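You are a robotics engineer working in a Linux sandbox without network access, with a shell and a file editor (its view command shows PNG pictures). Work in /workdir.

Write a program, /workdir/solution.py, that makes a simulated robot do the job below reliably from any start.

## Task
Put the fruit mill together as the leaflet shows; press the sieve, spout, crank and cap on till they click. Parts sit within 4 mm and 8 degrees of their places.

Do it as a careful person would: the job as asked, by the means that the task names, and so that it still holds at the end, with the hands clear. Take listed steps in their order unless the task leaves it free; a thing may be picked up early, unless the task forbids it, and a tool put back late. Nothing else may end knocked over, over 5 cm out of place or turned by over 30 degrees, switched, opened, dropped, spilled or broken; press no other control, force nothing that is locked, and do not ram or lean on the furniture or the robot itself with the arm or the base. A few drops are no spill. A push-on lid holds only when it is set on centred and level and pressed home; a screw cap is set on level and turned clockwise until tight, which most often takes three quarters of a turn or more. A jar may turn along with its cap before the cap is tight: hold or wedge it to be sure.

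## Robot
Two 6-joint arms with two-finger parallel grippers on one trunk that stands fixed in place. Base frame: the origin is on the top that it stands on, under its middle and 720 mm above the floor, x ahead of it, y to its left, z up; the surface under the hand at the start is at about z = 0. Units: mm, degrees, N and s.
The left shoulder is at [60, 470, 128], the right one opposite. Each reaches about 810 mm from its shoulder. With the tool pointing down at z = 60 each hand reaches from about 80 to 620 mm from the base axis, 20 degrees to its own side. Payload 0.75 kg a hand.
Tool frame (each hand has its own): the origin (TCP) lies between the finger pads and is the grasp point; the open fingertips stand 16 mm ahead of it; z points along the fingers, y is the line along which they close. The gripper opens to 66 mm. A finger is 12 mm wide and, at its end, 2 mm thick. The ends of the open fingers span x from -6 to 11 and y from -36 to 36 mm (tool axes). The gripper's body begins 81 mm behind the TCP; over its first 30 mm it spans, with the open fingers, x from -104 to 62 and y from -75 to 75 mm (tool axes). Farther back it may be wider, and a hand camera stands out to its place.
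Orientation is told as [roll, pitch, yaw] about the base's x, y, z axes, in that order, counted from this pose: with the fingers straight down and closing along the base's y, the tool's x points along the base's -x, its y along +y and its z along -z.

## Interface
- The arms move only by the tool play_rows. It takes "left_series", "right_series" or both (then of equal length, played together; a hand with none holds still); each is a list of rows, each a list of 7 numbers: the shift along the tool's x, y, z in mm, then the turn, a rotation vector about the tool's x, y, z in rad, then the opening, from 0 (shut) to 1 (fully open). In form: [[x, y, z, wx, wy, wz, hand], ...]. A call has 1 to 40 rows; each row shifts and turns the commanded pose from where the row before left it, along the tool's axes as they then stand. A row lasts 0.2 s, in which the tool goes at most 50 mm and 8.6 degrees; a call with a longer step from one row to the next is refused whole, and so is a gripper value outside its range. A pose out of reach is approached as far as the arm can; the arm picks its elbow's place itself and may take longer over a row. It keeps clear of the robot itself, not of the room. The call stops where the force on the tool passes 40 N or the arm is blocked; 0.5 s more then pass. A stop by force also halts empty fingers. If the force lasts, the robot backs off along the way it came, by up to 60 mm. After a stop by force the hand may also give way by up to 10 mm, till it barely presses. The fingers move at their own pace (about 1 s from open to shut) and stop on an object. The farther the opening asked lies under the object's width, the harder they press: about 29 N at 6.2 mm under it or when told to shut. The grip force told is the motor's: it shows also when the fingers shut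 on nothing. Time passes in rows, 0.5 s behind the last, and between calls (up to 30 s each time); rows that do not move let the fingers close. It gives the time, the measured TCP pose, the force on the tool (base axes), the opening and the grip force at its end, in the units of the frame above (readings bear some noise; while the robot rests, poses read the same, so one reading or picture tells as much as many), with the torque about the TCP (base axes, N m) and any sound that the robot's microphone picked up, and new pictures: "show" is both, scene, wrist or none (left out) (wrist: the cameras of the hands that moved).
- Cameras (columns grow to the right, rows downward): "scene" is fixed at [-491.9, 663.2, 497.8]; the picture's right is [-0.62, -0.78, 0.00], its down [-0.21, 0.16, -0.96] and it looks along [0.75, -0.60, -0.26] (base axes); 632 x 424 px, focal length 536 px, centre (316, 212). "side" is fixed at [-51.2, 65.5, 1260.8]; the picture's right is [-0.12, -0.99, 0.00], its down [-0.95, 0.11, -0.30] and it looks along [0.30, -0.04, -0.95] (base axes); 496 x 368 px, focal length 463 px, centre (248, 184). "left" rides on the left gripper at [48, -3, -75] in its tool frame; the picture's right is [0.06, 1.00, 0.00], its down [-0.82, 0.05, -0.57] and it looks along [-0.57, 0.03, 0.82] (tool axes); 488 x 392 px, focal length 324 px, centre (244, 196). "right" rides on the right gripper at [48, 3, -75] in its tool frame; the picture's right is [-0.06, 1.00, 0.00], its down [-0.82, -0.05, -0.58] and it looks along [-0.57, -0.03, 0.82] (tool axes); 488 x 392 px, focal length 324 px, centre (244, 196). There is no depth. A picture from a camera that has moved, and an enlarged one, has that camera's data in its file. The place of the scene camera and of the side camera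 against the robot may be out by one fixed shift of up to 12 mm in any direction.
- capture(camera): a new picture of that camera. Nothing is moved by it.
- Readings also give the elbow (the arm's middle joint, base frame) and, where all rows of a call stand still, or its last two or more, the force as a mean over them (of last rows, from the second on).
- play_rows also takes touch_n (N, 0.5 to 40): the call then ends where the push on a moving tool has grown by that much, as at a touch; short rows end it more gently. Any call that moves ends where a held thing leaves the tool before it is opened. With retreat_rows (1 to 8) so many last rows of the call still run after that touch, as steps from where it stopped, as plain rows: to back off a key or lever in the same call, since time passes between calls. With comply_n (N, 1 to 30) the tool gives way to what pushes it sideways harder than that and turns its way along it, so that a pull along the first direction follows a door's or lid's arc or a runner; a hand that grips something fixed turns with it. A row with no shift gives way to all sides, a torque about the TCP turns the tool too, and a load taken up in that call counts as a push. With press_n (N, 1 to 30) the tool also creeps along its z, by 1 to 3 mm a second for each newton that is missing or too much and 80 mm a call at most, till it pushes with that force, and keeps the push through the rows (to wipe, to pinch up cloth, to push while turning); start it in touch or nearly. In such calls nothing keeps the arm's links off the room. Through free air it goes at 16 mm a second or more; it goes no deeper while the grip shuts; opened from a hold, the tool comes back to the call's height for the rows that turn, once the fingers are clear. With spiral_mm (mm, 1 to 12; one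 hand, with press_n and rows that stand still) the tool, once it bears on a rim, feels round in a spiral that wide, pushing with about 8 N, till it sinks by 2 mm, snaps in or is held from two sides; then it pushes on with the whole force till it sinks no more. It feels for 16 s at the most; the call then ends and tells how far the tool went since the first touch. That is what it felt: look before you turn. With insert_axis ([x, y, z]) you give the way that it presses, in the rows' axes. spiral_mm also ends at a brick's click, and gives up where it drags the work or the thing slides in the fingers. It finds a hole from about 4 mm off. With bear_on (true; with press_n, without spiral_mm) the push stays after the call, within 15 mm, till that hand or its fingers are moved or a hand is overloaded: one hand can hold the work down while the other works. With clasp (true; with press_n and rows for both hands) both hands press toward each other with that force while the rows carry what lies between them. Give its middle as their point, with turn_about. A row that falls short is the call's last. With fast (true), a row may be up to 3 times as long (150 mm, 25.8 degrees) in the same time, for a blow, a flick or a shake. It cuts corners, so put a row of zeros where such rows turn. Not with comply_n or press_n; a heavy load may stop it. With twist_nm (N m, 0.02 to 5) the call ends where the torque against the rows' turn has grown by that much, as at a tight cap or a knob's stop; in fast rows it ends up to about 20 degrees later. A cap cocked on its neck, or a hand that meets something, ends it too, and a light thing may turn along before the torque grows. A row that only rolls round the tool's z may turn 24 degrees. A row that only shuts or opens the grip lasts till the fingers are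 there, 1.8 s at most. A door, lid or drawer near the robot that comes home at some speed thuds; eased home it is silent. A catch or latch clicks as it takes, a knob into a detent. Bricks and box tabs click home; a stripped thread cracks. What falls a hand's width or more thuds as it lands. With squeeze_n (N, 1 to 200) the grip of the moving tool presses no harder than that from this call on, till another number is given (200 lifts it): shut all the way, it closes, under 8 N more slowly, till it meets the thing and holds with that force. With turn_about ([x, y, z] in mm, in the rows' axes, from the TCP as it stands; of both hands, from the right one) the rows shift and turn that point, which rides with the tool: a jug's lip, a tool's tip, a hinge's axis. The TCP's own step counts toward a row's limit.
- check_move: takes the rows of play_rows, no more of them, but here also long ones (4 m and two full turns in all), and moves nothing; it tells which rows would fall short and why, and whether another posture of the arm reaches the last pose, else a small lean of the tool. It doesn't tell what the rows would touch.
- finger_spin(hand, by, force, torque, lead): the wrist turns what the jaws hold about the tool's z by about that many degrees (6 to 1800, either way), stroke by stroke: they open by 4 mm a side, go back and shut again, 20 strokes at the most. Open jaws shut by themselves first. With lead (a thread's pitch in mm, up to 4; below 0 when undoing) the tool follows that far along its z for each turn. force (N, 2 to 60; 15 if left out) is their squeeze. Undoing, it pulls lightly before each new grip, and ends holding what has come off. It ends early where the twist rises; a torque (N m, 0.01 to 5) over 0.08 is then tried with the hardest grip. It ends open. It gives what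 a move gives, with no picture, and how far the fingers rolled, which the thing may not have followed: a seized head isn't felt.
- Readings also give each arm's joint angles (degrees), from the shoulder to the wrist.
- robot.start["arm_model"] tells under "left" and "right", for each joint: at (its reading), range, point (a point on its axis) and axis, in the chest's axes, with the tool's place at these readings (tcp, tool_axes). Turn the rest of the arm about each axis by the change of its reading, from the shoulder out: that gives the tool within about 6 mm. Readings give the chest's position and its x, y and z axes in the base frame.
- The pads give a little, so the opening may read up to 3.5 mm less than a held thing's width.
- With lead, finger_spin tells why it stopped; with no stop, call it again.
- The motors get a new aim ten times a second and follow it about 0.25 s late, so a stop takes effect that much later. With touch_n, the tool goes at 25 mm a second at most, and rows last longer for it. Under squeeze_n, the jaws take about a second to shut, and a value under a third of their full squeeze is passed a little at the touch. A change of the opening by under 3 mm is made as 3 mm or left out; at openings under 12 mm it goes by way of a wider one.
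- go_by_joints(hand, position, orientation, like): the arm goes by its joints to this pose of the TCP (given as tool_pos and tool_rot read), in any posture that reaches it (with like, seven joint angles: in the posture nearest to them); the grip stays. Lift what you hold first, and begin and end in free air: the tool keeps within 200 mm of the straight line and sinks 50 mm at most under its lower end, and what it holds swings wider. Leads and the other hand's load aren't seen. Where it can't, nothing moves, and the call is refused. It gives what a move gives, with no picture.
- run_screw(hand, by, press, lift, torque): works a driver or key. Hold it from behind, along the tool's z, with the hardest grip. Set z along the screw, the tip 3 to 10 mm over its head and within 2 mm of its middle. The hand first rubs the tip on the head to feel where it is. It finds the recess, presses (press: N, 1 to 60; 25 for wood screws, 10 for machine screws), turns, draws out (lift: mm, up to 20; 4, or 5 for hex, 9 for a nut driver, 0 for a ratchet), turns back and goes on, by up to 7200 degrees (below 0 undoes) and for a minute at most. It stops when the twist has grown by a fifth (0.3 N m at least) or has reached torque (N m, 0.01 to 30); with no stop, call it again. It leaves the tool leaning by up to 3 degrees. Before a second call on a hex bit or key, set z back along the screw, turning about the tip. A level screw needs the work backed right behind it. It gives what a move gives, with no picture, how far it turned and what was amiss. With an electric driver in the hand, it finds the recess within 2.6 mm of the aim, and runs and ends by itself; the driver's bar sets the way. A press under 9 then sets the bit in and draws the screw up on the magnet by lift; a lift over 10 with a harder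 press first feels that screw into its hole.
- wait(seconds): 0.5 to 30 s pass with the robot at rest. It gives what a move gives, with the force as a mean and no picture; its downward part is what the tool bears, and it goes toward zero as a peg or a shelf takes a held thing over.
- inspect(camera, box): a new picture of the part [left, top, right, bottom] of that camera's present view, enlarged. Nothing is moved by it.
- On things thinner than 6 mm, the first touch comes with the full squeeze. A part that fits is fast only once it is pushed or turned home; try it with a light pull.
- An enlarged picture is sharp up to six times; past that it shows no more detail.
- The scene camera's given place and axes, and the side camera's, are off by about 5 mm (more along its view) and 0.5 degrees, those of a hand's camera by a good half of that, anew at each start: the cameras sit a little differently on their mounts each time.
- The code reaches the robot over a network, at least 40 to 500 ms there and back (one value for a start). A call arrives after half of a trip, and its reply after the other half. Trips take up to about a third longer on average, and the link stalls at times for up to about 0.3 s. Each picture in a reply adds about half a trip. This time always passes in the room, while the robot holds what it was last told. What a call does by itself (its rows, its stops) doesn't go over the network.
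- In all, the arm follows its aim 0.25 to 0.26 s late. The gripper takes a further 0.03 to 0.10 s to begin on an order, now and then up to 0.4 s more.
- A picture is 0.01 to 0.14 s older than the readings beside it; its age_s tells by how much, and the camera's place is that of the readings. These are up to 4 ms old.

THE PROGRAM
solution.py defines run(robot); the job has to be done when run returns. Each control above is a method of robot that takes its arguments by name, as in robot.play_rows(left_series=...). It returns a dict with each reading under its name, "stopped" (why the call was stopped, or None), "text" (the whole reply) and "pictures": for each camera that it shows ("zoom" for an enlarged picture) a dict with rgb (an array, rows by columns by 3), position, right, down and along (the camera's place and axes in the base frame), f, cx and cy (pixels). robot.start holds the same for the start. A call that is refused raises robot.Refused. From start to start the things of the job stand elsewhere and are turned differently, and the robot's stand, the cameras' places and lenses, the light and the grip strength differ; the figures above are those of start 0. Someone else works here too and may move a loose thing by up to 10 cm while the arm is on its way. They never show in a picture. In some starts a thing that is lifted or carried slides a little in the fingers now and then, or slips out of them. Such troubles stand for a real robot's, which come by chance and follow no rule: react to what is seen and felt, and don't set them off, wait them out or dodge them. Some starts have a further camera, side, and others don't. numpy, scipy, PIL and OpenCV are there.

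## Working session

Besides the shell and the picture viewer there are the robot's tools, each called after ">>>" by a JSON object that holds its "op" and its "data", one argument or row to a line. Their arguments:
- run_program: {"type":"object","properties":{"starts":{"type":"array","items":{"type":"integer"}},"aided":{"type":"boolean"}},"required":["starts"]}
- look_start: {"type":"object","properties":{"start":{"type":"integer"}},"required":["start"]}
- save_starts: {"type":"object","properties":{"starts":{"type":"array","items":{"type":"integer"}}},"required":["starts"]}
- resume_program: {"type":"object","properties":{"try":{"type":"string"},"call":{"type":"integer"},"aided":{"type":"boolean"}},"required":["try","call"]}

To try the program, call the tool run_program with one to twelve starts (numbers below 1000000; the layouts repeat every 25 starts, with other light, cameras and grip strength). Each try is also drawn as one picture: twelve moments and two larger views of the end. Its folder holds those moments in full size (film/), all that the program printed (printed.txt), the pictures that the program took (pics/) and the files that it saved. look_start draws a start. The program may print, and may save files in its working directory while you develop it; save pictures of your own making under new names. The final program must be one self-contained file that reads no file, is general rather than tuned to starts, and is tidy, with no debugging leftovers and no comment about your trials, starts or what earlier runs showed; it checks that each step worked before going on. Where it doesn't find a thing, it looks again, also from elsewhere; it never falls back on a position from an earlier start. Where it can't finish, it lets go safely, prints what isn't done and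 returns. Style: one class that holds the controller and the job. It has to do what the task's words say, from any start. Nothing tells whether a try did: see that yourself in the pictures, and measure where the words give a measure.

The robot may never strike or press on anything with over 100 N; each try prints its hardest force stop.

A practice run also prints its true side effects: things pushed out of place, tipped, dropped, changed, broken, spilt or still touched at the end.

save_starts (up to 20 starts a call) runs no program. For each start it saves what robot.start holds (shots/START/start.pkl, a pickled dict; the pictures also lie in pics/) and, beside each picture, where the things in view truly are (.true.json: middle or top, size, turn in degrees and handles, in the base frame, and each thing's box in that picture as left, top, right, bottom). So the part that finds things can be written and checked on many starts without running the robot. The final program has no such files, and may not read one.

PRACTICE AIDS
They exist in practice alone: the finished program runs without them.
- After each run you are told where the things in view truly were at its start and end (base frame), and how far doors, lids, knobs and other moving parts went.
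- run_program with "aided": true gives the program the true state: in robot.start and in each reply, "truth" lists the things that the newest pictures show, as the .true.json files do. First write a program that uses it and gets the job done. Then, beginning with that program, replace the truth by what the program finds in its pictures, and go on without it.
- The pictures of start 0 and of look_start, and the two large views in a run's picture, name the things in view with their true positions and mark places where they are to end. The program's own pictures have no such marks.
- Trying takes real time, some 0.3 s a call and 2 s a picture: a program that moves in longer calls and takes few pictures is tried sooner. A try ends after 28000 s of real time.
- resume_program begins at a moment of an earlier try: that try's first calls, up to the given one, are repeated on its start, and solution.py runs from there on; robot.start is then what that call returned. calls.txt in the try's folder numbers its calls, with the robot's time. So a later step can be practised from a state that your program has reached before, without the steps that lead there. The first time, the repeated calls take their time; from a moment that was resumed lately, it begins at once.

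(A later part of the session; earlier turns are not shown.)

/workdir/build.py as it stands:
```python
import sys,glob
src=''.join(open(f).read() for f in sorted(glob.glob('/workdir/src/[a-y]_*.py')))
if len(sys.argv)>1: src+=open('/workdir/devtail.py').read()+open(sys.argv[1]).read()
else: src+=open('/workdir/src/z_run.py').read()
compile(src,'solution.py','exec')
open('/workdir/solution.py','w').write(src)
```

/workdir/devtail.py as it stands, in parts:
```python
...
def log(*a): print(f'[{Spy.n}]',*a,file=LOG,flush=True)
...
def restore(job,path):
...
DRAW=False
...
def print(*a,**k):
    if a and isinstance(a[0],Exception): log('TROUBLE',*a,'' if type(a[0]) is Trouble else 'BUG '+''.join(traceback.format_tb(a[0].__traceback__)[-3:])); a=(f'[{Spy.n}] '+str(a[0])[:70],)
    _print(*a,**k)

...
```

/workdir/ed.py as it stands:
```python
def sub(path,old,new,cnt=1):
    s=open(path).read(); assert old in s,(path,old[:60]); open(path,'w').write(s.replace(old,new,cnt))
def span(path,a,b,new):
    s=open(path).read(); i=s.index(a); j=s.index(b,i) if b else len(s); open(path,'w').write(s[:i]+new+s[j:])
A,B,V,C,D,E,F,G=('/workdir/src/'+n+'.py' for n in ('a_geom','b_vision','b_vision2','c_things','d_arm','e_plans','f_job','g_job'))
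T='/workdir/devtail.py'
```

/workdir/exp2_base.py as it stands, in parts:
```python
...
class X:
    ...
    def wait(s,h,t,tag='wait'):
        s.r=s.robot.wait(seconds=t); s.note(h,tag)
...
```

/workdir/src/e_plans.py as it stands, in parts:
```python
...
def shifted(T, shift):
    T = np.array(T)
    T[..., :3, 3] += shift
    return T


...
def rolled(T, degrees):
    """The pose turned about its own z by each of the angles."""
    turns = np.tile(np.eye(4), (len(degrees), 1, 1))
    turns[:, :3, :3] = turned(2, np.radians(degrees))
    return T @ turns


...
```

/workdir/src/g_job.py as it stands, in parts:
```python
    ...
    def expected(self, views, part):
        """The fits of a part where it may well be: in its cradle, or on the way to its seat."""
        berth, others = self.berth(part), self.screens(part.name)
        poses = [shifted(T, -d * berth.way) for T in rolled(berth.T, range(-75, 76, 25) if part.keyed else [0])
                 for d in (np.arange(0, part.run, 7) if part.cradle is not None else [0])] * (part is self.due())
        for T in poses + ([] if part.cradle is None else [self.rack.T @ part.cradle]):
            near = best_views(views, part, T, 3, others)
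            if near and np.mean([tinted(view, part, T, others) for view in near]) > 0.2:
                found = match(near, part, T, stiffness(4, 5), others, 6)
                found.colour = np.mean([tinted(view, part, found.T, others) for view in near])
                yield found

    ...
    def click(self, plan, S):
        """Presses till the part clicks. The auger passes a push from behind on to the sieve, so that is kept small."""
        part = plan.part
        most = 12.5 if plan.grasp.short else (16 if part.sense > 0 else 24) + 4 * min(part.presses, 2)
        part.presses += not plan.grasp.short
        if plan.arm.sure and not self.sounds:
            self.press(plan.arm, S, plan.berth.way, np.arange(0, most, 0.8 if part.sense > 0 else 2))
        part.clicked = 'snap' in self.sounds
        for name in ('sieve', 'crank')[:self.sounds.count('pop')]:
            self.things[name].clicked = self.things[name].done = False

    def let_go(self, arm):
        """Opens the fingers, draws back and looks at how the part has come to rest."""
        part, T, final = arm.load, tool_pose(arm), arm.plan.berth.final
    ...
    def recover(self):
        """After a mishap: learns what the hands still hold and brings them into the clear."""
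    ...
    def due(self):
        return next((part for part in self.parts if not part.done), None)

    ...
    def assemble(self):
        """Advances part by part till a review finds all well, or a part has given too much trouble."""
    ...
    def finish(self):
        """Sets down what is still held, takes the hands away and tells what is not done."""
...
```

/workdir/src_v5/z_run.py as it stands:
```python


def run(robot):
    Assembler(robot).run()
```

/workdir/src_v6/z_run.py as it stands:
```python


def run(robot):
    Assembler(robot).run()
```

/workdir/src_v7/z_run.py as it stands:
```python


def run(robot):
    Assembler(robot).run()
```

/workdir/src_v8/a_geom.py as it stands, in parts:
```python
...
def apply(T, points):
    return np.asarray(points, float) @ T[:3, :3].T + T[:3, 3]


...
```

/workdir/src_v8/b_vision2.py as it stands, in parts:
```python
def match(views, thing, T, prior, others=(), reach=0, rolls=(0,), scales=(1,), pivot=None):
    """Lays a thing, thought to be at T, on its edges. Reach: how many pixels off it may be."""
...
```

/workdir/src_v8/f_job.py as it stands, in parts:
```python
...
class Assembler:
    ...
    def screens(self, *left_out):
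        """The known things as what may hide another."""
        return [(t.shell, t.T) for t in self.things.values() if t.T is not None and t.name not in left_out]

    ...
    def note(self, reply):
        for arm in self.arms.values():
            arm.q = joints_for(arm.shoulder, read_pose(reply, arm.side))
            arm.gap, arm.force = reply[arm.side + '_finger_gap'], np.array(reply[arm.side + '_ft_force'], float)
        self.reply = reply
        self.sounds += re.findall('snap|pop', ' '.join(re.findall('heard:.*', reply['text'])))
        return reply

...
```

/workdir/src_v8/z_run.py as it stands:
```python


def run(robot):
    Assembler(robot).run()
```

```bash
cd /workdir && grep -l "heard: pop\|pop" runs/0[4-7]*/log.txt | tr '\n' ' '; echo; grep -h "POP" runs/0[3-7]*/log.txt | cut -c1-200; echo; grep -n "def press" -A32 src/f_job.py; sed -n 1,140p src/f_job.py
```

```text
runs/071_start265/log.txt 
[466] press -11POP 12 12 10 18 22 20! -0 side [5.72 0.9 ] drag 16
[485] press -0 16 16 11 11 20 13 13 18 23 24 19POP 28 29 34 37 31 33 35 -2 side [ 3.35 -4.4 ] drag 16
[323] press 11 6 8 11 11 15 15 11 15 19 23 20 23! -2POP side [ 8.49 -7.1 ] drag 14

93:    def press(self, arm, T, way, forces):
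94-        """Pushes toward a pose with each of the forces in turn, till something is heard; then lets up.
95-
96-        Each joint is wound up by its share. The dip before each step makes the motors take up so small a change."""
97-        for force in forces:
98-            goal = readings_for(arm, shifted(T, way * ((tool_pose(arm)[:3, 3] - T[:3, 3]) @ way)))
99-            wind = jacobian(arm.shoulder, goal, self.focus(arm))[:3].T @ way / STIFFNESS
100-            rates = readings_for(arm, shifted(T, way)) - readings_for(arm, T)
101-            slack = np.clip(rates / np.radians(0.05), -1, 1) * SLACK
102-            self.command(arm, [goal + arm.lag + slack + f * wind for f in (force - 6, force, force)], False)
103-            if self.sounds or not arm.sure:
104-                break
105-        if arm.sure:
106-            self.command(arm, [arm.q + arm.lag + force * wind / 2, arm.q + arm.lag], False)
107-
108-    def focus(self, arm):
109-        """The point of the tool or its load that matters most."""
110-        T = chain(arm.shoulder, arm.q)[0]
111-        return apply(T, FINGERTIP) if arm.load is None else apply(T @ arm.grip, arm.load.lead)
112-
113-    def offset(self, arm, goal):
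114-        return jacobian(arm.shoulder, arm.q, self.focus(arm))[:3] @ (goal - arm.q)
115-
116-    def arrive(self, arm, path, gain=1.0):
117-        """Follows a path through free air and learns from its end how far the joints sag."""
118-        self.follow(arm, path, True)
119-        arm.lag = (arm.lag + gain * (path[-1] - arm.q)).clip(-0.045, 0.045)
120-
121-    def forget_lag(self, arm):
122-        """Keeps only so much of the learnt sag as weight can account for."""
123-        arm.lag = arm.lag.clip(-0.012, 0.012) * (0, 1, 1, 0, 0, 0)
124-
125-    def restate(self, arm):


Trouble = RuntimeError

# Lookouts: bearing and distance from the shoulder, height, the fingers' tilt and the camera's turn.
HOME = (0, 240, 330, 0, 0)
LOOKOUTS = dict(
    right=[HOME, (0, 360, 330, 0, 0), (5, 330, 320, 0, 120), (50, 380, 320, 0, 130), (65, 390, 330, 0, 0),
           (35, 360, 330, 0, 0), (40, 380, 320, 0, -130), (72, 330, 320, 0, 110), (72, 240, 330, 0, 0),
           (66, 170, 270, -8, 45), (45, 170, 270, -18, 0), (55, 240, 330, 0, 0), (25, 240, 330, 0, 0),
           (0, 170, 270, -18, 0)],
    left=[HOME, (-45, 400, 330, 5, 0), (-65, 470, 330, 10, 0), (-72, 400, 330, 20, 0)])


class Assembler:
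    """Puts the fruit mill together."""

    def __init__(self, robot):
        self.robot = robot
        self.arms = {side: make_arm(side, robot.start) for side in SIDES}
        self.mill, self.rack = make_mill(), make_rack()
        self.parts = make_parts()
        self.things = {t.name: t for t in [self.mill, make_leaflet(), self.rack, make_holder()] + self.parts}
        for part, facts in zip(self.parts, make_methods().values()):
            end = part.corners[:, 2].max() if facts['sense'] > 0 else part.corners[:, 2].min()
            vars(part).update(facts, balls=balls_of(part), lead=end * EZ,
                              guards={by: [swollen(solid, by) for solid in part.shell] for by in MARGINS})
        self.fixtures = dict.fromkeys(MARGINS, make_fixtures(self.arms, 200))
        self.sightings, self.tones, self.sounds, self.margin, self.table = [], {}, [], MARGINS[0], None
        self.random = np.random.default_rng(0)

    def bodies(self, *left_out):
        """The known things as obstacles; those that stand loose are given a wide berth."""
        return [(t.guards[self.margin] if self.loose(t) else t.shell, t.T) for t in self.things.values()
                if t.T is not None and t.name not in left_out] + self.fixtures[self.margin]

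    def loose(self, thing):
        return (thing.place is not None and thing.T is not None
                and not (thing.done or self.racked(thing) or self.threaded(thing)))

    def screens(self, *left_out):
        """The known things as what may hide another."""
        return [(t.shell, t.T) for t in self.things.values() if t.T is not None and t.name not in left_out]

    # ------------------------------------------------------------ moving
    def note(self, reply):
        for arm in self.arms.values():
            arm.q = joints_for(arm.shoulder, read_pose(reply, arm.side))
            arm.gap, arm.force = reply[arm.side + '_finger_gap'], np.array(reply[arm.side + '_ft_force'], float)
        self.reply = reply
        self.sounds += re.findall('snap|pop', ' '.join(re.findall('heard:.*', reply['text'])))
        return reply

    def play(self, arm, commands, **options):
        """Sends joint commands as rows; tells whether they all ran."""
        poses = chain(arm.shoulder, np.array(commands))[0]
        for first in range(0, len(poses), 40):
            rows = []
            for T in poses[first:first + 40]:
                step = inverse(arm.aim) @ T
                count = int(max(norm(step[:3, 3]) / 45, norm(rotvec(step[:3, :3])) / 0.14)) + 1
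                for target in [between(arm.aim, T, (k + 1) / count) for k in range(count)]:
                    step = inverse(arm.aim) @ target
                    rows.append([float(x) for x in np.r_[step[:3, 3], rotvec(step[:3, :3]), arm.opening]])
                    arm.aim = target
            for k in range(0, len(rows), 40):
                series = {arm.side + '_series': rows[k:k + 40]}
                reply = self.note(self.robot.play_rows(**series, show='none', **options))
                fell_short = 'out of reach' in reply['text']
                if fell_short:
                    self.forget_lag(arm)
                if fell_short or reply['stopped']:
                    arm.aim, arm.adrift = read_pose(reply, arm.side), True
                    return False
        return True

    def command(self, arm, commands, firm=True, **options):
        """Firm: a stop on the way is a trouble."""
        arm.sure = self.play(arm, commands, **options)
        if firm and not arm.sure:
            raise Trouble(f'the {arm.side} arm was stopped: {self.reply["stopped"] or "out of reach"}')

    def follow(self, arm, path, shake=False, firm=True, **options):
        """Leads the readings along the postures, commanding each joint ahead by its friction."""
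        path = np.array(path)
        steps = np.diff(np.vstack([arm.q, path]), axis=0)
        ways = np.clip(steps / np.radians(0.02), -1, 1)
        for k in np.flatnonzero(~steps.any(1)):
            ways[k] = ways[k - 1]
        commands = list(path + arm.lag + ways * SLACK)
        self.command(arm, commands + [commands[-1] + shake * SHAKE, commands[-1]], firm, **options)

    def press(self, arm, T, way, forces):
        """Pushes toward a pose with each of the forces in turn, till something is heard; then lets up.

        Each joint is wound up by its share. The dip before each step makes the motors take up so small a change."""
        for force in forces:
            goal = readings_for(arm, shifted(T, way * ((tool_pose(arm)[:3, 3] - T[:3, 3]) @ way)))
            wind = jacobian(arm.shoulder, goal, self.focus(arm))[:3].T @ way / STIFFNESS
            rates = readings_for(arm, shifted(T, way)) - readings_for(arm, T)
            slack = np.clip(rates / np.radians(0.05), -1, 1) * SLACK
            self.command(arm, [goal + arm.lag + slack + f * wind for f in (force - 6, force, force)], False)
            if self.sounds or not arm.sure:
                break
        if arm.sure:
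            self.command(arm, [arm.q + arm.lag + force * wind / 2, arm.q + arm.lag], False)

    def focus(self, arm):
        """The point of the tool or its load that matters most."""
        T = chain(arm.shoulder, arm.q)[0]
        return apply(T, FINGERTIP) if arm.load is None else apply(T @ arm.grip, arm.load.lead)

    def offset(self, arm, goal):
        return jacobian(arm.shoulder, arm.q, self.focus(arm))[:3] @ (goal - arm.q)

    def arrive(self, arm, path, gain=1.0):
        """Follows a path through free air and learns from its end how far the joints sag."""
        self.follow(arm, path, True)
        arm.lag = (arm.lag + gain * (path[-1] - arm.q)).clip(-0.045, 0.045)

    def forget_lag(self, arm):
        """Keeps only so much of the learnt sag as weight can account for."""
        arm.lag = arm.lag.clip(-0.012, 0.012) * (0, 1, 1, 0, 0, 0)

    def restate(self, arm):
        """Rows add up from the last command, which a stop or a limit may have changed; this names it outright."""
        self.forget_lag(arm)
        T = chain(arm.shoulder, arm.q + arm.lag)[0]
        orientation = Rotation.from_matrix(T[:3, :3] @ DOWN).as_euler('xyz', degrees=True)
        try:
            self.note(self.robot.go_by_joints(hand=arm.side, position=T[:3, 3].tolist(),
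                                              orientation=orientation.tolist(),
                                              like=list(self.reply[arm.side + '_joint angles'])))
        except self.robot.Refused:
            return
        arm.aim, arm.adrift = T, False

    def travel(self, arm, goal):
        """Goes to a posture round whatever is in the way."""
        for other in self.arms.values():
```

```bash
cd /workdir && python3 - <<'E'
import glob,re
for run in sorted(glob.glob('runs/0[5-7]*')):
    try: L=open(run+'/log.txt').read().split('\n')
    except FileNotFoundError: continue
    part=None;side=None
    for i,l in enumerate(L):
        m=re.match(r'\[(\d+)\] +(\w+): (right|left) cost',l)
        if m: part,side=m[2],m[3]
        if part in('crank','cap') and '] press' in l: print(run[5:8],run[14:],part,side[0],l.split('press')[1][:110]) if part=='crank' else None
E
```

```text
053 155 crank r  8 7 2 6 9 11 15 11 14 16 19 20 19! 5 side [ 2.28 -2.6 ] drag 12
053 158 crank r  11 8 0 9 8 10 16 9 15 18 17 22 22! 2 side [ 5.45 -3.8 ] drag 15
053 159 crank r  10 10 4 8 11 14 11 15 14 12 13! 2 side [ 2.04 -9.9 ] drag 13
053 162 crank r  10 7 9 10 13 10 14 13 12 14 11! 4 side [ 2.83 -8.5 ] drag 15
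053 168 crank r  9 7 2 5 6 11 10 10 10 16 12 14 19 19! 4 side [ 2.94 -4.  ] drag 11
053 178 crank r  9 5 3 2 9 7 10 14 15 16 15 12 16 19 18! -1 side [ 0.44 -4.2 ] drag 13
055 202 crank r  10 0 6 8 11 7 12 9 10 16 17 18 17! 3 side [ 4.38 -8.2 ] drag 13
055 203 crank r  10 8 4 10 11 12 11 11 11 16 13! 2 side [ 2. -5.] drag 13
055 204 crank r  10 9 4 9 10 8 8 10 12 15 15 18 14! 3 side [ 0.2 -5.6] drag 13
055 206 crank r  11 6 4 2 6 11 10 19 17 12 15 18 19! -2 side [ 3.66 -4.3 ] drag 15
055 208 crank r  10 7 0 2 14 14 13 14 17 17 22 22 24! 3 side [ 6.96 -3.3 ] drag 15
055 209 crank r  9 2 6 8 9 10 14 11 12 16 19 20 15! -1 side [ 1.68 -4.  ] drag 13
057 210 crank r  12 5 1 6 8 8 5 15 14 13 17 9! -4 side [-2.21 -6.  ] drag 15
057 211 crank r  10 7 8 9 4 11 14 19 12 15 19 17! -2 side [ 1.46 -7.3 ] drag 15
057 213 crank r  11 10 5 8 7 10 8 11 13 17 15 17 19! -2 side [ 4.7 -2.5] drag 15
057 214 crank r  12 9 -2 2 4 3 7 10 20 21 12 13 4 17 19 26! 3 side [ 9.2 -1.1] drag 16
057 215 crank r  9 7 9 6 6 10 16 17 18 16 16 14! 2 side [ 0.23 -2.8 ] drag 14
057 216 crank r  11 8 3 8 8 7 14 12 15 20 18 20 19! 1 side [ 2.65 -3.4 ] drag 13
058 222 crank r  8 3 5 8 8 6 12 16 13 9 13 16 12! 5 side [-3.02 -7.  ] drag 11
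058 223 crank r  8 4 3 4 11 12 10 13 12 14 17 18 19 23! 2 side [8.92 0.3 ] drag 11
060 224 crank r  10 7 2 2 2 8 9 13 14 20 19 13 20! 2 side [ 3.69 -2.  ] drag 15
060 242 crank r  11 5 8 10 11 8 10 15 18 18 19 14! -2 side [-0.51 -4.5 ] drag 15
060 244 crank r  9 8 3 6 9 11 13 10 11 15 15 20 19 19! -0 side [ 0.41 -3.9 ] drag 13
060 245 crank r  13 6 11 10 16 11 11 12 19 14 16 19! 5 side [ 3.98 -5.6 ] drag 15
060 246 crank r  9 4 2 7 4 10 12 10 11 13 15 16 14 17! -3 side [ 2.8 -2.4] drag 13
060 247 crank r  9 8 0 8 8 6 10 11 13 17 13 14 16 21! 4 side [ 4.86 -0.7 ] drag 12
061 225 crank r  10 4 6 6 9 9 9 14 17 15 16 18 17! -0 side [ 0.11 -5.5 ] drag 13
061 226 crank r  11 5 9 7 10 15 6 11 4 17 21 16! 5 side [ 2.49 -3.9 ] drag 15
061 227 crank r  10 10 3 7 7 12 11 15 13 15 16 15 19! 4 side [ 2.76 -2.9 ] drag 13
061 228 crank r  9 7 6 6 11 10 13 17 15 12 15 18 21 20! 4 side [ 5.09 -8.4 ] drag 13
061 229 crank r  11 4 2 8 12 13 15 12 15 19 15! 2 side [ 1.47 -5.5 ] drag 13
061 230 crank r  11 8 6 10 8 7 10 14 15 12 11 17 11! -1 side [  2.11 -10.2 ] drag 12
064 231 crank r  9 6 2 7 5 13 12 13 16 17 14 16 21 25! -4 side [4.12 0.4 ] drag 15
064 232 crank r  11 8 6 14 11 14 13 8 19 22 12! -3 side [  2.5 -12. ] drag 15
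064 233 crank r  11 11 -2 6 7 8 10 15 17 15 21 23 20 14! -3 side [ 1.82 -4.7 ] drag 15
064 234 crank r  9 9 9 7 9 11 13 16 15 16 17! 3 side [ 7.53 -6.4 ] drag 13
064 235 crank r  12 9 -0 9 7 12 14 10 14 17 17 16 20 14! -2 side [ 0.01 -5.3 ] drag 15
064 236 crank r  10 6 4 9 10 14 11 16 14 17 15! 4 side [-0.26 -1.6 ] drag 15
065 237 crank r  12 5 7 9 14 14 13 9 14 12 16 17 18! 6 side [ 2.73 -5.9 ] drag 15
065 238 crank r  11 11 9 7 7 12 10 14 14 15 14 18 19 24! -3 side [ 5.26 -2.8 ] drag 15
065 239 crank r  10 7 5 3 4 13 17 16 18 14 16 20 14! 3 side [ 0.52 -6.  ] drag 15
065 240 crank r  11 9 8 4 11 8 12 11 11 18 15 20! -2 side [ 4.58 -1.7 ] drag 15
065 241 crank r  10 7 8 5 11 15 17 17 17 19 15 17 16! 5 side [  5.6 -10.1] drag 13
065 243 crank r  10 9 7 9 10 14 12 11 13 15 18 17! 2 side [10.13 -9.6 ] drag 11
066 243 crank r  9 8 5 6 6 7 8 12 17 17 13 16 17 19! 2 side [ 9.13 -7.  ] drag 11
066 248 crank r  8 7 1 5 8 9 12 12 12 13 18 19 16 17! 3 side [ 1.25 -2.8 ] drag 12
066 250 crank r  9 7 8 8 9 6 15 14 15 17 12 14 16! -1 side [ 1.93 -3.8 ] drag 13
066 251 crank r  12 4 4 9 3 12 12 17 17 19 18 13 15 19! -0 side [ 1.95 -2.7 ] drag 15
066 252 crank r  10 8 2 9 7 9 7 15 17 19 20 18 17 21! 4 side [ 4.64 -1.4 ] drag 13
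068 249 crank r  10 9 4 7 12 14 16 9 11 14 21 20 21 18! 3 side [ 3.54 -5.7 ] drag 15
068 253 crank r  11 7 5 6 9 10 18 15 19 19 17 18! 3 side [ 5.95 -9.1 ] drag 13
068 254 crank r  10 9 3 4 6 10 11 15 13 17 18 21 19! 2 side [ 1.63 -4.6 ] drag 13
068 255 crank r  9 9 3 5 13 13 16 10 16 14 14! 5 side [ 3.17 -4.3 ] drag 12
068 256 crank r  10 8 3 3 12 14 15 10 11 16 18 15 16! 4 side [ 0.93 -3.2 ] drag 15
068 257 crank r  10 10 10 11 8 10 14 18 11 13 17 20! 4 side [ 6.36 -6.1 ] drag 15
069 258 crank r  11 7 6 4 9 7 8 15 18 16 13 12 21 23 24! -1 side [ 4.21 -1.2 ] drag 15
069 259 crank r  9 5 7 8 6 9 9 14 13 13 16 16 14! -2 side [-0.33 -8.  ] drag 13
069 261 crank r  11 9 3 5 12 14 19 11 11 13 19 17 16! 4 side [-0.26 -7.  ] drag 15
069 262 crank r  10 9 6 7 7 11 7 13 14 16 20 11! 1 side [-1.03 -9.7 ] drag 15
069 263 crank r  10 9 5 10 2 14 10 17 13 12 20 14! -4 side [ 1.55 -4.6 ] drag 15
071 264 crank r  11 9 -1 8 4 7 10 14 11 11 16 13 18 21 23! 4 side [ 0.9 -0.6] drag 15
071 265 crank r  11 6 8 11 11 15 15 11 15 19 23 20 23! -2POP side [ 8.49 -7.1 ] drag 14
071 266 crank r  10 6 3 5 5 7 10 14 14 12 17 17 13 19 16! 4 side [-1.05 -5.  ] drag 13
071 267 crank r  10 12 5 6 5 14 13 17 19 16 16 19 14! 5 side [ 2.6 -9.6] drag 15
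071 268 crank r  7 6 1 7 6 7 10 14 11 13 17 11! -1 side [-3.81 -4.1 ] drag 11
071 285 crank r  12 9 3 11 9 13 17 17 12 18 20 17 23! 1 side [ 6.93 -2.6 ] drag 15
```

```bash
cd /workdir && cat raw.py; ls runs/071_start265 | grep -v "^o_" ; ls runs/071_start265/pics | sed -n '95,125p' | tr '\n' ' '
```

```text
import sys,glob,pickle
from PIL import Image,ImageDraw
# raw.py RUN cols width from to  (raw hand pictures by call number)
run=glob.glob(f'/workdir/runs/{sys.argv[1]}*')[0]; cols,w,a,b=map(int,sys.argv[2:6])
rec=pickle.load(open(run+'/rec.pkl','rb')); caps=[x[0] for x in rec if x[1]=='capture']
fs=sorted((f for f in glob.glob(run+'/pics/*.png') if not f.split('/')[-1].startswith('000')),key=lambda f:int(f.split('/')[-1].split('_')[0]))[-len(caps):]
ims=[]
for n,f in zip(caps,fs):
    if a<=n<=b:
        i=Image.open(f).convert('RGB'); i=i.rotate(180) if 'scene' not in f and 'side' not in f else i
        i=i.resize((w,round(w*i.height/i.width)),Image.LANCZOS); ImageDraw.Draw(i).text((2,2),str(n),fill=(0,255,0)); ims.append(i)
h=max(i.height for i in ims); W=Image.new('RGB',(w*min(cols,len(ims)),h*((len(ims)+cols-1)//cols)))
for k,i in enumerate(ims): W.paste(i,(k%cols*w,k//cols*h))
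W.save('/workdir/pics/m.png'); print(W.size)
calls.txt
ck_auger.pkl
ck_bowl.pkl
ck_collar.pkl
ck_cup.pkl
ck_seal.pkl
ck_sieve.pkl
ck_spout.pkl
ck_survey.pkl
ck_trouble327.pkl
ck_trouble360.pkl
ck_trouble425.pkl
ck_trouble476.pkl
ck_trouble505.pkl
film
film.png
log.txt
pics
printed.txt
rec.pkl
solution.py
start.pkl
152_right.json 152_right.png 155_right.json 155_right.png 160_right.json 160_right.png 164_right.json 164_right.png 166_right.json 166_right.png 169_right.json 169_right.png 172_right.json 172_right.png 175_right.json 175_right.png 178_right.json 178_right.png 182_right.json 182_right.png 187_right.json 187_right.png 191_right.json 191_right.png 194_right.json 194_right.png 201_right.json 201_right.png 203_right.json 203_right.png 205_right.json 
```

```bash
cd /workdir && python3 raw.py 071_start265 3 488 309 346
```

```text
(1464, 1176)
```

View /workdir/pics/m.png

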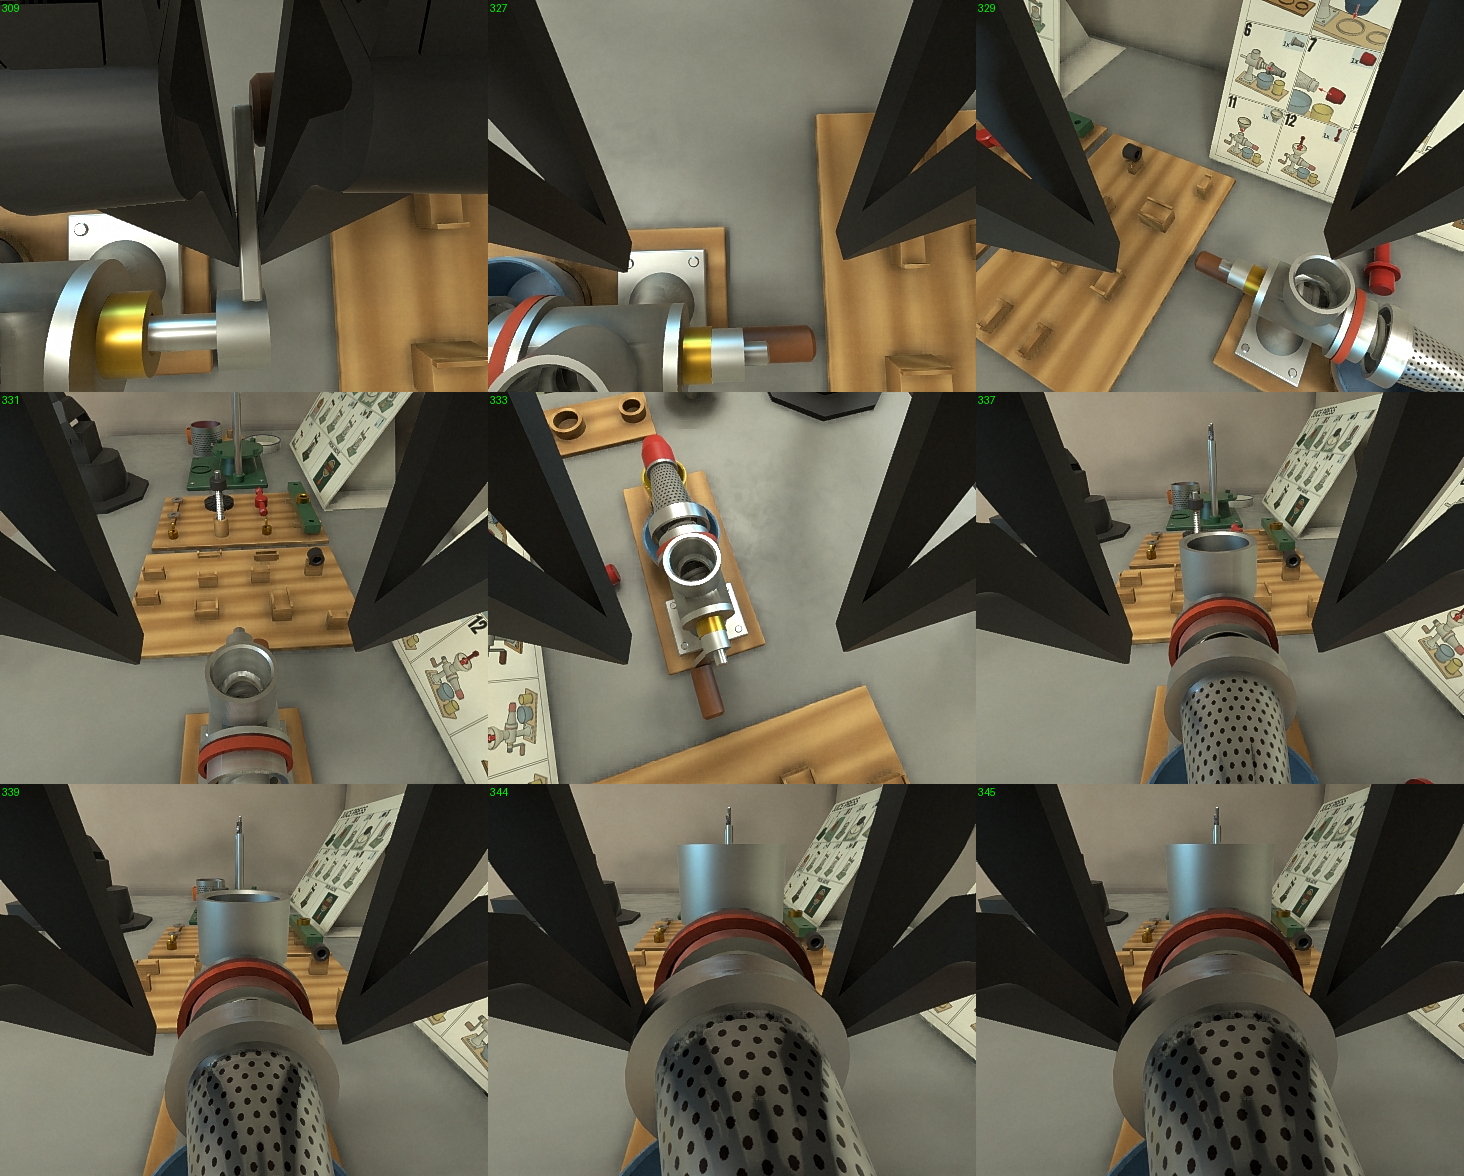

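```bash
cd /workdir && grep "^\[327\]" runs/071_start265/log.txt | cut -c1-150; grep -h -A1 "match crank" runs/071_start26[4678]/log.txt | grep -B1 tint | tail -40 | paste - - - | cut -c1-150 | head -30; grep -n "crank\|vivid" src/c_things.py; grep -n "def tinted" -A25 src/b_vision*.py
```

```text
[327]   match mill 0.56 382 [-0.  -2.1 -0.1] [-0.3 -0.1 -0.2]
[327]   match crank 0.18 158 [3.8 0.3 1.7] [-0.1 -1.8  1.2]
[327]   tint crank 0.13
[327] TROUBLE the crank is not where it was seen 
[327] checkpoint trouble327
[327] FIND AGAIN crank [357.25 -56.    73.39]
[314]   match crank 0.45 81 [-0.1  0.  -0.2] [0.1 0.1 0. ]	[314]   tint crank 1.0	--
[317]   match crank 0.41 81 [0.1 0.  0.2] [-0.1 -0.1  0.1]	[317]   tint crank 1.0	--
[321]   match crank 0.39 82 [ 0.  0. -0.] [ 0.2 -0.1  0.3]	[321]   tint crank 1.0	--
[339]   match crank 0.54 58 [-0.2 -1.4 -0.2] [-0.4  1.6 -0.4]	[339]   tint crank 0.93	--
[440]   match crank 0.17 118 [ 0.2  0.1 -0.1] [ 0.6 -1.4  0.1]	[440]   tint crank 1.0	--
[308]   match crank 0.45 123 [0.8 0.4 0. ] [ 0.2 -5.6  0.1]	[308]   tint crank 1.0	--
[315]   match crank 0.57 152 [-0.   0.2  0.1] [ 1.   0.2 -0.1]	[315]   tint crank 1.0	--
[323]   match crank 0.58 118 [-1.5  0.4  1.7] [ 0.4  3.1 -0.1]	[323]   tint crank 1.0	[325]   match crank 0.52 98 [-0.1  0.  -0.3] [0.  0.3 0.1]
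[325]   tint crank 1.0	--	[327]   match crank 0.45 96 [-0.   0.1  0. ] [ 0.1 -0.4 -0.1]
[327]   tint crank 1.0	--	[329]   match crank 0.44 96 [ 0.   0.  -0.1] [ 0.1 -0.   0.1]
[329]   tint crank 1.0	--	[335]   match crank 0.45 94 [ 0.8  0.  -1. ] [ 0.  -3.7  0.1]
[335]   tint crank 1.0	--	[352]   match crank 0.53 132 [ 1.6 -1.   0.4] [-0.1 -0.7 -0.1]
[352]   tint crank 0.87	--	[461]   match crank 0.13 115 [ 0.1  0.1 -0.3] [ 0.8 -2.  -0. ]
[461]   tint crank 1.0		
123:        make_thing('crank', [sleeve(11, 5.4, 0, 14.1), block((8, 66.7), (-6.8, 6.8), (1, 7), fillet=0.5, spacing=2.7),
src/b_vision2.py:113:def tinted(view, thing, T, others, shifts=None):
src/b_vision2.py-114-    """How much a part's place in the view, or each shift of it, shows its chief colour (1 where that tells nothing)."""
src/b_vision2.py-115-    if getattr(thing, 'place', None) is None or 'white' in thing.colours:
src/b_vision2.py-116-        return 1.0
src/b_vision2.py-117-    name, marks = next(iter(thing.colours.items()))
src/b_vision2.py-118-    points = apply(T, marks)
src/b_vision2.py-119-    uv, depth = project(view, points)
src/b_vision2.py-120-    uv = uv[in_picture(view, uv, depth) & ~concealed(view.hand + list(others), points, view.T[:3, 3])]
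src/b_vision2.py-121-    if len(uv) < 3:
src/b_vision2.py-122-        return 1.0
src/b_vision2.py-123-    if shifts is None:
src/b_vision2.py-124-        return tint_at(view, name, uv[None]).mean()
src/b_vision2.py-125-    return tint_at(view, name, uv + shifts[:, None]).mean(1)
src/b_vision2.py-126-
src/b_vision2.py-127-
src/b_vision2.py-128-def edge_score(views, thing, R, places, shown):
src/b_vision2.py-129-    """How well the edges that the thing shows from above fit the pictures, at each of the places."""
src/b_vision2.py-130-    P, D, W, _, _ = all_edges([(thing.solids, pose(R=R))], 900 * EZ)
src/b_vision2.py-131-    keep = np.flatnonzero((W > 0.5) & (abs(D[:, 2]) < 0.9))
src/b_vision2.py-132-    keep = keep[~concealed([(thing.solids, pose(R=R))], P[keep] + EZ, 900 * EZ)]
src/b_vision2.py-133-    keep = keep[np.linspace(0, len(keep) - 1, 40).astype(int)]
src/b_vision2.py-134-
src/b_vision2.py-135-    def nearness(view, points, uv):
src/b_vision2.py-136-        run = project(view, points + D[keep])[0] - uv
src/b_vision2.py-137-        facing = np.round(np.arctan2(-run[..., 0], run[..., 1]) * 12 / np.pi).astype(int) % 12
src/b_vision2.py-138-        at = np.clip(uv + 0.5, 0, view.size - 1).astype(int)
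```

View /workdir/runs/071_start265/o_0327_crank.jpg

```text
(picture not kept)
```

```bash
cd /workdir && cat mk.sh; sed -n 1,120p src/e_plans.py
```

```text
#!/bin/bash
# mk.sh RUN/ck STOP [RUN/ck STOP ...]
s="CKS=["; while [ $# -gt 0 ]; do s="$s('/workdir/runs/$1.pkl',$2),"; shift; shift; done
( echo "$s]"; cat x16.py ) > x17.py
python3 build.py x17.py


# ---------------------------------------------------------------- how each part is held and put on
HOVER, LIFT = 55.0, 55.0
SETBACKS = 10
MARGINS = (14, 7, 1)


def make_grasp(point, along, across, width, depth, cost, short=0.0):
    """Depth: how far the fingertips reach past the contact. Short: how far from its seat the part is let go."""
    R, contact = np.c_[np.cross(across, along), across, along], vec(3.2, 0, 16 - depth)
    return Bag(T=pose(point - R @ contact, R), contact=contact, width=width, cost=cost, short=short, soft=False, room=9)


def round_grasps(sense, radius, z, width, tilts, depths, cost=0.0):
    """Grasps across a round part, or of its wall. Tilt 0 is square to its axis, 90 along the way that it goes on."""
    grasps = []
    for tilt in tilts:
        along = -EX * np.cos(np.radians(tilt)) + sense * EZ * np.sin(np.radians(tilt))
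        for across in (EY, -EY):
            blind = tilt < 60 and np.cross(across, along)[2] * sense > 0
            price = cost + abs(tilt - tilts[0]) / 8 + 8 * blind
            grasps += [make_grasp(vec(0, radius, z), along, across, width, depth, price + (depths[0] - depth) / 2)
                       for depth in depths]
    return grasps


def soft_grasps(grasps):
    """Light grasps by the fingers' leading corners; they squash the part till something is put through it."""
    return [Bag(**{**vars(g), 'soft': True, 'T': shifted(g.T, 3 * g.T[:3, 0] * np.sign(g.T[2, 0]))}) for g in grasps]


def narrow_grasps(grasps):
    """Last resorts for a part that lies among others: the fingers are opened only a little."""
    return [Bag(**{**vars(g), 'room': 3.5, 'cost': g.cost + 20}) for g in grasps]


def turned_grasps(grasps, angles):
    """The grasps turned about the part's axis by each of the angles, the first being best."""
    return [Bag(**{**vars(g), 'T': pose(R=about(EZ, a)) @ g.T, 'cost': g.cost + abs(a - angles[0]) / 30})
            for g in grasps for a in angles]


def face_grasps(point, along, width, leans, depth, short=0.0):
    """Grasps that close along the part's axis."""
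    return [make_grasp(vec(*point), about(EZ, lean) @ along, across, width, depth,
                       4 * (np.cross(across, along)[0] > 0), short) for lean in leans for across in (EZ, -EZ)]


def method(sense, gates, base, grasps, **rest):
    """How a part is put on.

    sense: which way along its z it goes on; base: what it goes onto; run, aside: where that way begins;
    gates: how far from its seat it meets narrow places; beyond: how far past its seat it is led;
    grasps, holds, rescues: how it is carried, pushed home and turned over;
    leeway: how far short it may rest, at first and after as many pushes as patience allows;
    play: how far beside it may hang; vivid: how much of its colour a view has to show."""
    usual = dict(holds=grasps, rescues=[], run=gates[0] + 25, aside=0, beyond=1.0, leeway=(3, 3.5), play=12, vivid=0.17,
                 patience=2, keyed=False, clicks=False, reversible=False, standing=False)
    progress = dict(bias=np.zeros(3), clicked=False, last=None, steps=0, setbacks=0, searches=0, relaid=0, pushes=0,
                    presses=0)
    return {**usual, **progress, **rest, 'sense': sense, 'gates': gates, 'base': base, 'grasps': grasps}


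def make_methods():
    slants, steep, inverted = (30, 40, 20, 50, 10), (90, 70, 110, 50, 130), (-50, -35, -65)
    across = soft_grasps(round_grasps(-1, 0, 3, 55.6, slants, [4]) + round_grasps(-1, 0, 5.4, 55.6, (50, 60), [4], 5))
    leans = (0, -15, 15, -30, 30)

    def knob_grasps(z, tilts, angles, depth=7):
        grasps = turned_grasps(round_grasps(1, 0, z, 21.6, tilts, [depth]), angles)
        return [Bag(**{**vars(g), 'T': shifted(g.T, KNOB)}) for g in grasps]

    return dict(
        bowl=method(-1, [4], 'mill', round_grasps(-1, 40.1, 39.5, 3.2, steep, [9]), run=20, aside=28, standing=True,
                    patience=5),
        cup=method(-1, [4], 'mill', round_grasps(-1, 0, 40, 49.8, (90, 70, 50, 30), [8])
                   + round_grasps(-1, 23.6, 42, 3.2, steep, [9], 3), standing=True, patience=5,
                   rescues=round_grasps(-1, 0, 30, 47.7, [0], [8]) + round_grasps(-1, 0, 14, 44.5, inverted, [8])),
        auger=method(-1, [118.7, 69.5, 43.0], 'mill', round_grasps(-1, 0, 82, 29, slants, [8]), beyond=3.5,
                     leeway=(3, 7), rescues=round_grasps(-1, 0, 45, 31, (0, -25), [8])),
        seal=method(-1, [17.1], 'mill', across, holds=across + face_grasps((26, 0, 3), -EX, 5.9, [0], 2, 8),
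                    rescues=round_grasps(-1, 26, 4, 3.5, steep, [2.5], 12), run=105, leeway=(3, 11), vivid=0.4, play=22,
                    reversible=True),
        sieve=method(-1, [10.8], 'mill', round_grasps(-1, 0, 25, 39.8, slants, [8, 5]), clicks=True, run=100,
                     rescues=round_grasps(-1, 0, 25, 39.8, (-10, -35, -50), [8])),
        spout=method(-1, [12.4], 'sieve', round_grasps(-1, 0, 12, 31.2, slants, [6, 4]), clicks=True,
                     rescues=round_grasps(-1, 0, 12, 31.2, (-10, -35, -50), [6])),
        collar=method(1, [38.5], 'auger', round_grasps(1, 0, 5, 23.4, slants + (0, -10), [5, 3.5, 2.5, 1.5]),
                      rescues=narrow_grasps(face_grasps((8, 0, 6.1), -EX, 12.2, [0], 4)
                                            + round_grasps(1, 0, 6, 23.4, (0, 90), [3])),
                      leeway=(3, 4), reversible=True),
        crank=method(1, [26.3], 'auger',
                     face_grasps((23, 0, 4), EY, 6, leans, 5, 1.5) + face_grasps((23, 0, 4), -EY, 6, leans, 5, 1.5),
                     holds=turned_grasps(round_grasps(1, 0, 6, 22, slants, [5, 2.5]), (180, 160, 200, 140, 220)),
                     rescues=knob_grasps(-30, (45, 0, -45, 25), (90, -90))
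                     + narrow_grasps([g for z in (-42, -28, -14) for g in knob_grasps(z, (0, 45, 80), (90, -90), 4)]
                                     + turned_grasps(round_grasps(1, 0, 7, 22, (0, 45, -45), [4]), (90, -90, 180)))
                     + turned_grasps(round_grasps(1, 0, 12, 22, (-45, -60), [3]), (90, -90)),
                     nudges=knob_grasps(-39, (35, 45, 25, 55, 15), (180, 165, 195, 150, 210)), clicks=True, keyed=True),
        cap=method(1, [12.2], 'auger', round_grasps(1, 0, 8, 21.2, (15, 25, 5, 35, -5, -15, 50), [5, 3.5, 2.5]),
                   clicks=True, rescues=round_grasps(1, 0, 11, 21.2, inverted, [5, 3.5])
                   + narrow_grasps(face_grasps((7, 0, 8.9), -EX, 17.8, [0], 4)
                                   + round_grasps(1, 0, 9, 21.2, (0, 90, -90), [3]))),
        hopper=method(-1, [20.4], 'mill', round_grasps(-1, 45.4, 67, 3.6, steep, [7.5]), leeway=(4, 5),
                      rescues=round_grasps(-1, 0, 11, 30.8, (-20, -35, -50, -5, 10), [6])),
        pusher=method(-1, [21.5], 'hopper', round_grasps(-1, 0, 88, 24.6, (90, 70, 50, 30, 40), [6]), run=93,
                      leeway=(7, 7), rescues=round_grasps(-1, 0, 60, 14.4, (0, 20, 45, -20, -45), [6])))


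def make_fixtures(arms, edge):
    """Room taken up by the robot's mast and bases, and by the other kit, which stands left of y = edge."""
    solids = [block((-250, 50), (-70, 35), (0, 900)), block((170, 760), (edge, 900), (0, 125)),
              block((190, 760), (edge + 190, 900), (0, 215)),
              hull([(x, y, z) for x, z in ((520, 0), (660, 270), (760, 0)) for y in (edge + 20, 900)])]
    return [([solid], np.eye(4)) for solid in solids] + [arm.base for arm in arms.values()]


def shifted(T, shift):
    T = np.array(T)
```

```bash
cd /workdir && cat x16.py; python3 - <<'E'
from ed import *
sub(G,'''        """The fits of a part where it may well be: in its cradle, or on the way to its seat."""
        berth, others = self.berth(part), self.screens(part.name)
        poses = [shifted(T, -d * berth.way) for T in rolled(berth.T, range(-75, 76, 25) if part.keyed else [0])
                 for d in (np.arange(0, part.run, 7) if part.cradle is not None else [0])] * (part is self.due())
        for T in poses + ([] if part.cradle is None else [self.rack.T @ part.cradle]):
''','''        """The fits of a part where it may well be: in its cradle, or on the way to its seat."""
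        berth, others = self.berth(part), self.screens(part.name)
        poses = [shifted(T, -d * berth.way) for T in rolled(berth.T, range(-75, 76, 25) if part.keyed else [0])
                 for d in (np.arange(0, part.run, 7) if part.cradle is not None else [0])]
        poses *= part is self.due() or part.clicked
        for T in poses + ([] if part.cradle is None else [self.rack.T @ part.cradle]):
''')
sub(G,'''        for name in ('sieve', 'crank')[:self.sounds.count('pop')]:
            self.things[name].clicked = self.things[name].done = False
''','''        for name in ('sieve', 'crank')[:self.sounds.count('pop')]:
            popped = self.things[name]
            popped.T, popped.last = None, apply(self.berth(popped).T, popped.middle)
            popped.clicked = popped.done = False
''')
E
```

```text
def main(job):
    global DRAW
    job.note(job.robot.wait(seconds=0.5))
    CK,STOP=min(CKS,key=lambda c: sum(norm(a.q-job.arms[s].q) for s,a in pickle.load(open(c[0],'rb'))[1]['arms'].items()) if len(CKS)>1 else 0)
    restore(job,CK); DRAW=True; log('CK',CK)
    job.recover()
    for p in job.parts[STOP:]: p.setbacks=99
    job.assemble()
```

```bash
cd /workdir && cat > x21.py <<'E'
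def main(job):
    global DRAW
    job.note(job.robot.wait(seconds=0.5))
    restore(job,'/workdir/runs/071_start265/ck_trouble327.pkl'); DRAW=True
    s=job.things['sieve']; s.T,s.last=None,apply(job.berth(s).T,s.middle)
    job.recover()
    job.assemble(); job.finish()
SETBACKS=5
E
python3 build.py x21.py; sed -n 325,329p runs/071_start265/calls.txt | cut -c1-150
```

```text
325 753.9 s play_rows
326 756.5 s play_rows
327 756.7 s capture
328 764.0 s play_rows
329 764.3 s capture
```

>>> {"op": "resume_program", "data": {
  "try": "071_start265",
  "call": 327
}}

```text
start 265: the program ran to its end; ended at 1243 s after 200 calls; force stops 0; side effects: none; picture: runs/072_start265/film.png
truly, at the start (base frame, mm): pulp bowl middle [113.0, -228.0, 24.0], turned -69.0 degrees; peel cup middle [168.0, -103.0, 26.0], turned -48.0 degrees; auger middle [236.0, 101.0, 40.0], turned -96.0 degrees; mill seal middle [406.0, 176.0, 40.0], turned -13.0 degrees; brass collar middle [391.0, 121.0, 40.0], turned -124.0 degrees; hopper middle [305.0, -310.0, 45.0], turned 135.0 degrees; pusher middle [487.0, -203.0, 16.0], turned 100.0 degrees; cone sieve middle [316.0, 151.0, 40.0], turned 89.0 degrees; peel spout middle [317.0, 50.0, 40.0], turned 88.0 degrees; crank middle [444.0, 47.0, 41.0], turned 0.0 degrees; crank cap middle [471.0, 131.0, 40.0], turned 94.0 degrees; spindle middle [335.0, 257.0, 65.0], turned -90.0 degrees; drying rack middle [364.0, 100.0, 17.0], turned -90.0 degrees; wing nut middle [250.0, 254.0, 19.0], turned -90.0 degrees; wing nut middle [415.0, 254.0, 19.0], turned -90.0 degrees; washer middle [245.0, 317.0, 19.0], turned -90.0 degrees
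truly, at the end (base frame, mm): pulp bowl middle [355.0, -216.0, 32.0], turned -48.0 degrees; peel cup middle [354.0, -291.0, 34.0], turned -148.0 degrees; auger middle [355.0, -156.0, 104.0], turned -180.0 degrees; mill seal middle [355.0, -167.0, 104.0], turned -180.0 degrees; brass collar middle [355.0, -93.0, 103.0], turned -180.0 degrees; hopper middle [355.0, -137.0, 168.0], turned -92.0 degrees; pusher middle [355.0, -136.0, 186.0], turned -170.0 degrees; cone sieve middle [355.0, -214.0, 105.0], turned 0.0 degrees; peel spout middle [355.0, -264.0, 105.0], turned 0.0 degrees; crank middle [354.0, -56.0, 72.0], turned -3.0 degrees; crank cap middle [355.0, -63.0, 104.0], turned -180.0 degrees; washer middle [245.0, 382.0, 19.0], turned -90.0 degrees; spindle middle [335.0, 257.0, 65.0], turned -90.0 degrees; drain disc middle [330.0, 372.0, 13.0], turned -90.0 degrees; hopper holder middle [425.0, -455.0, 11.0], turned -90.0 degrees; washer middle [245.0, 317.0, 19.0], turned -90.0 degrees
The mill is put together.
calls 526 real 225
```

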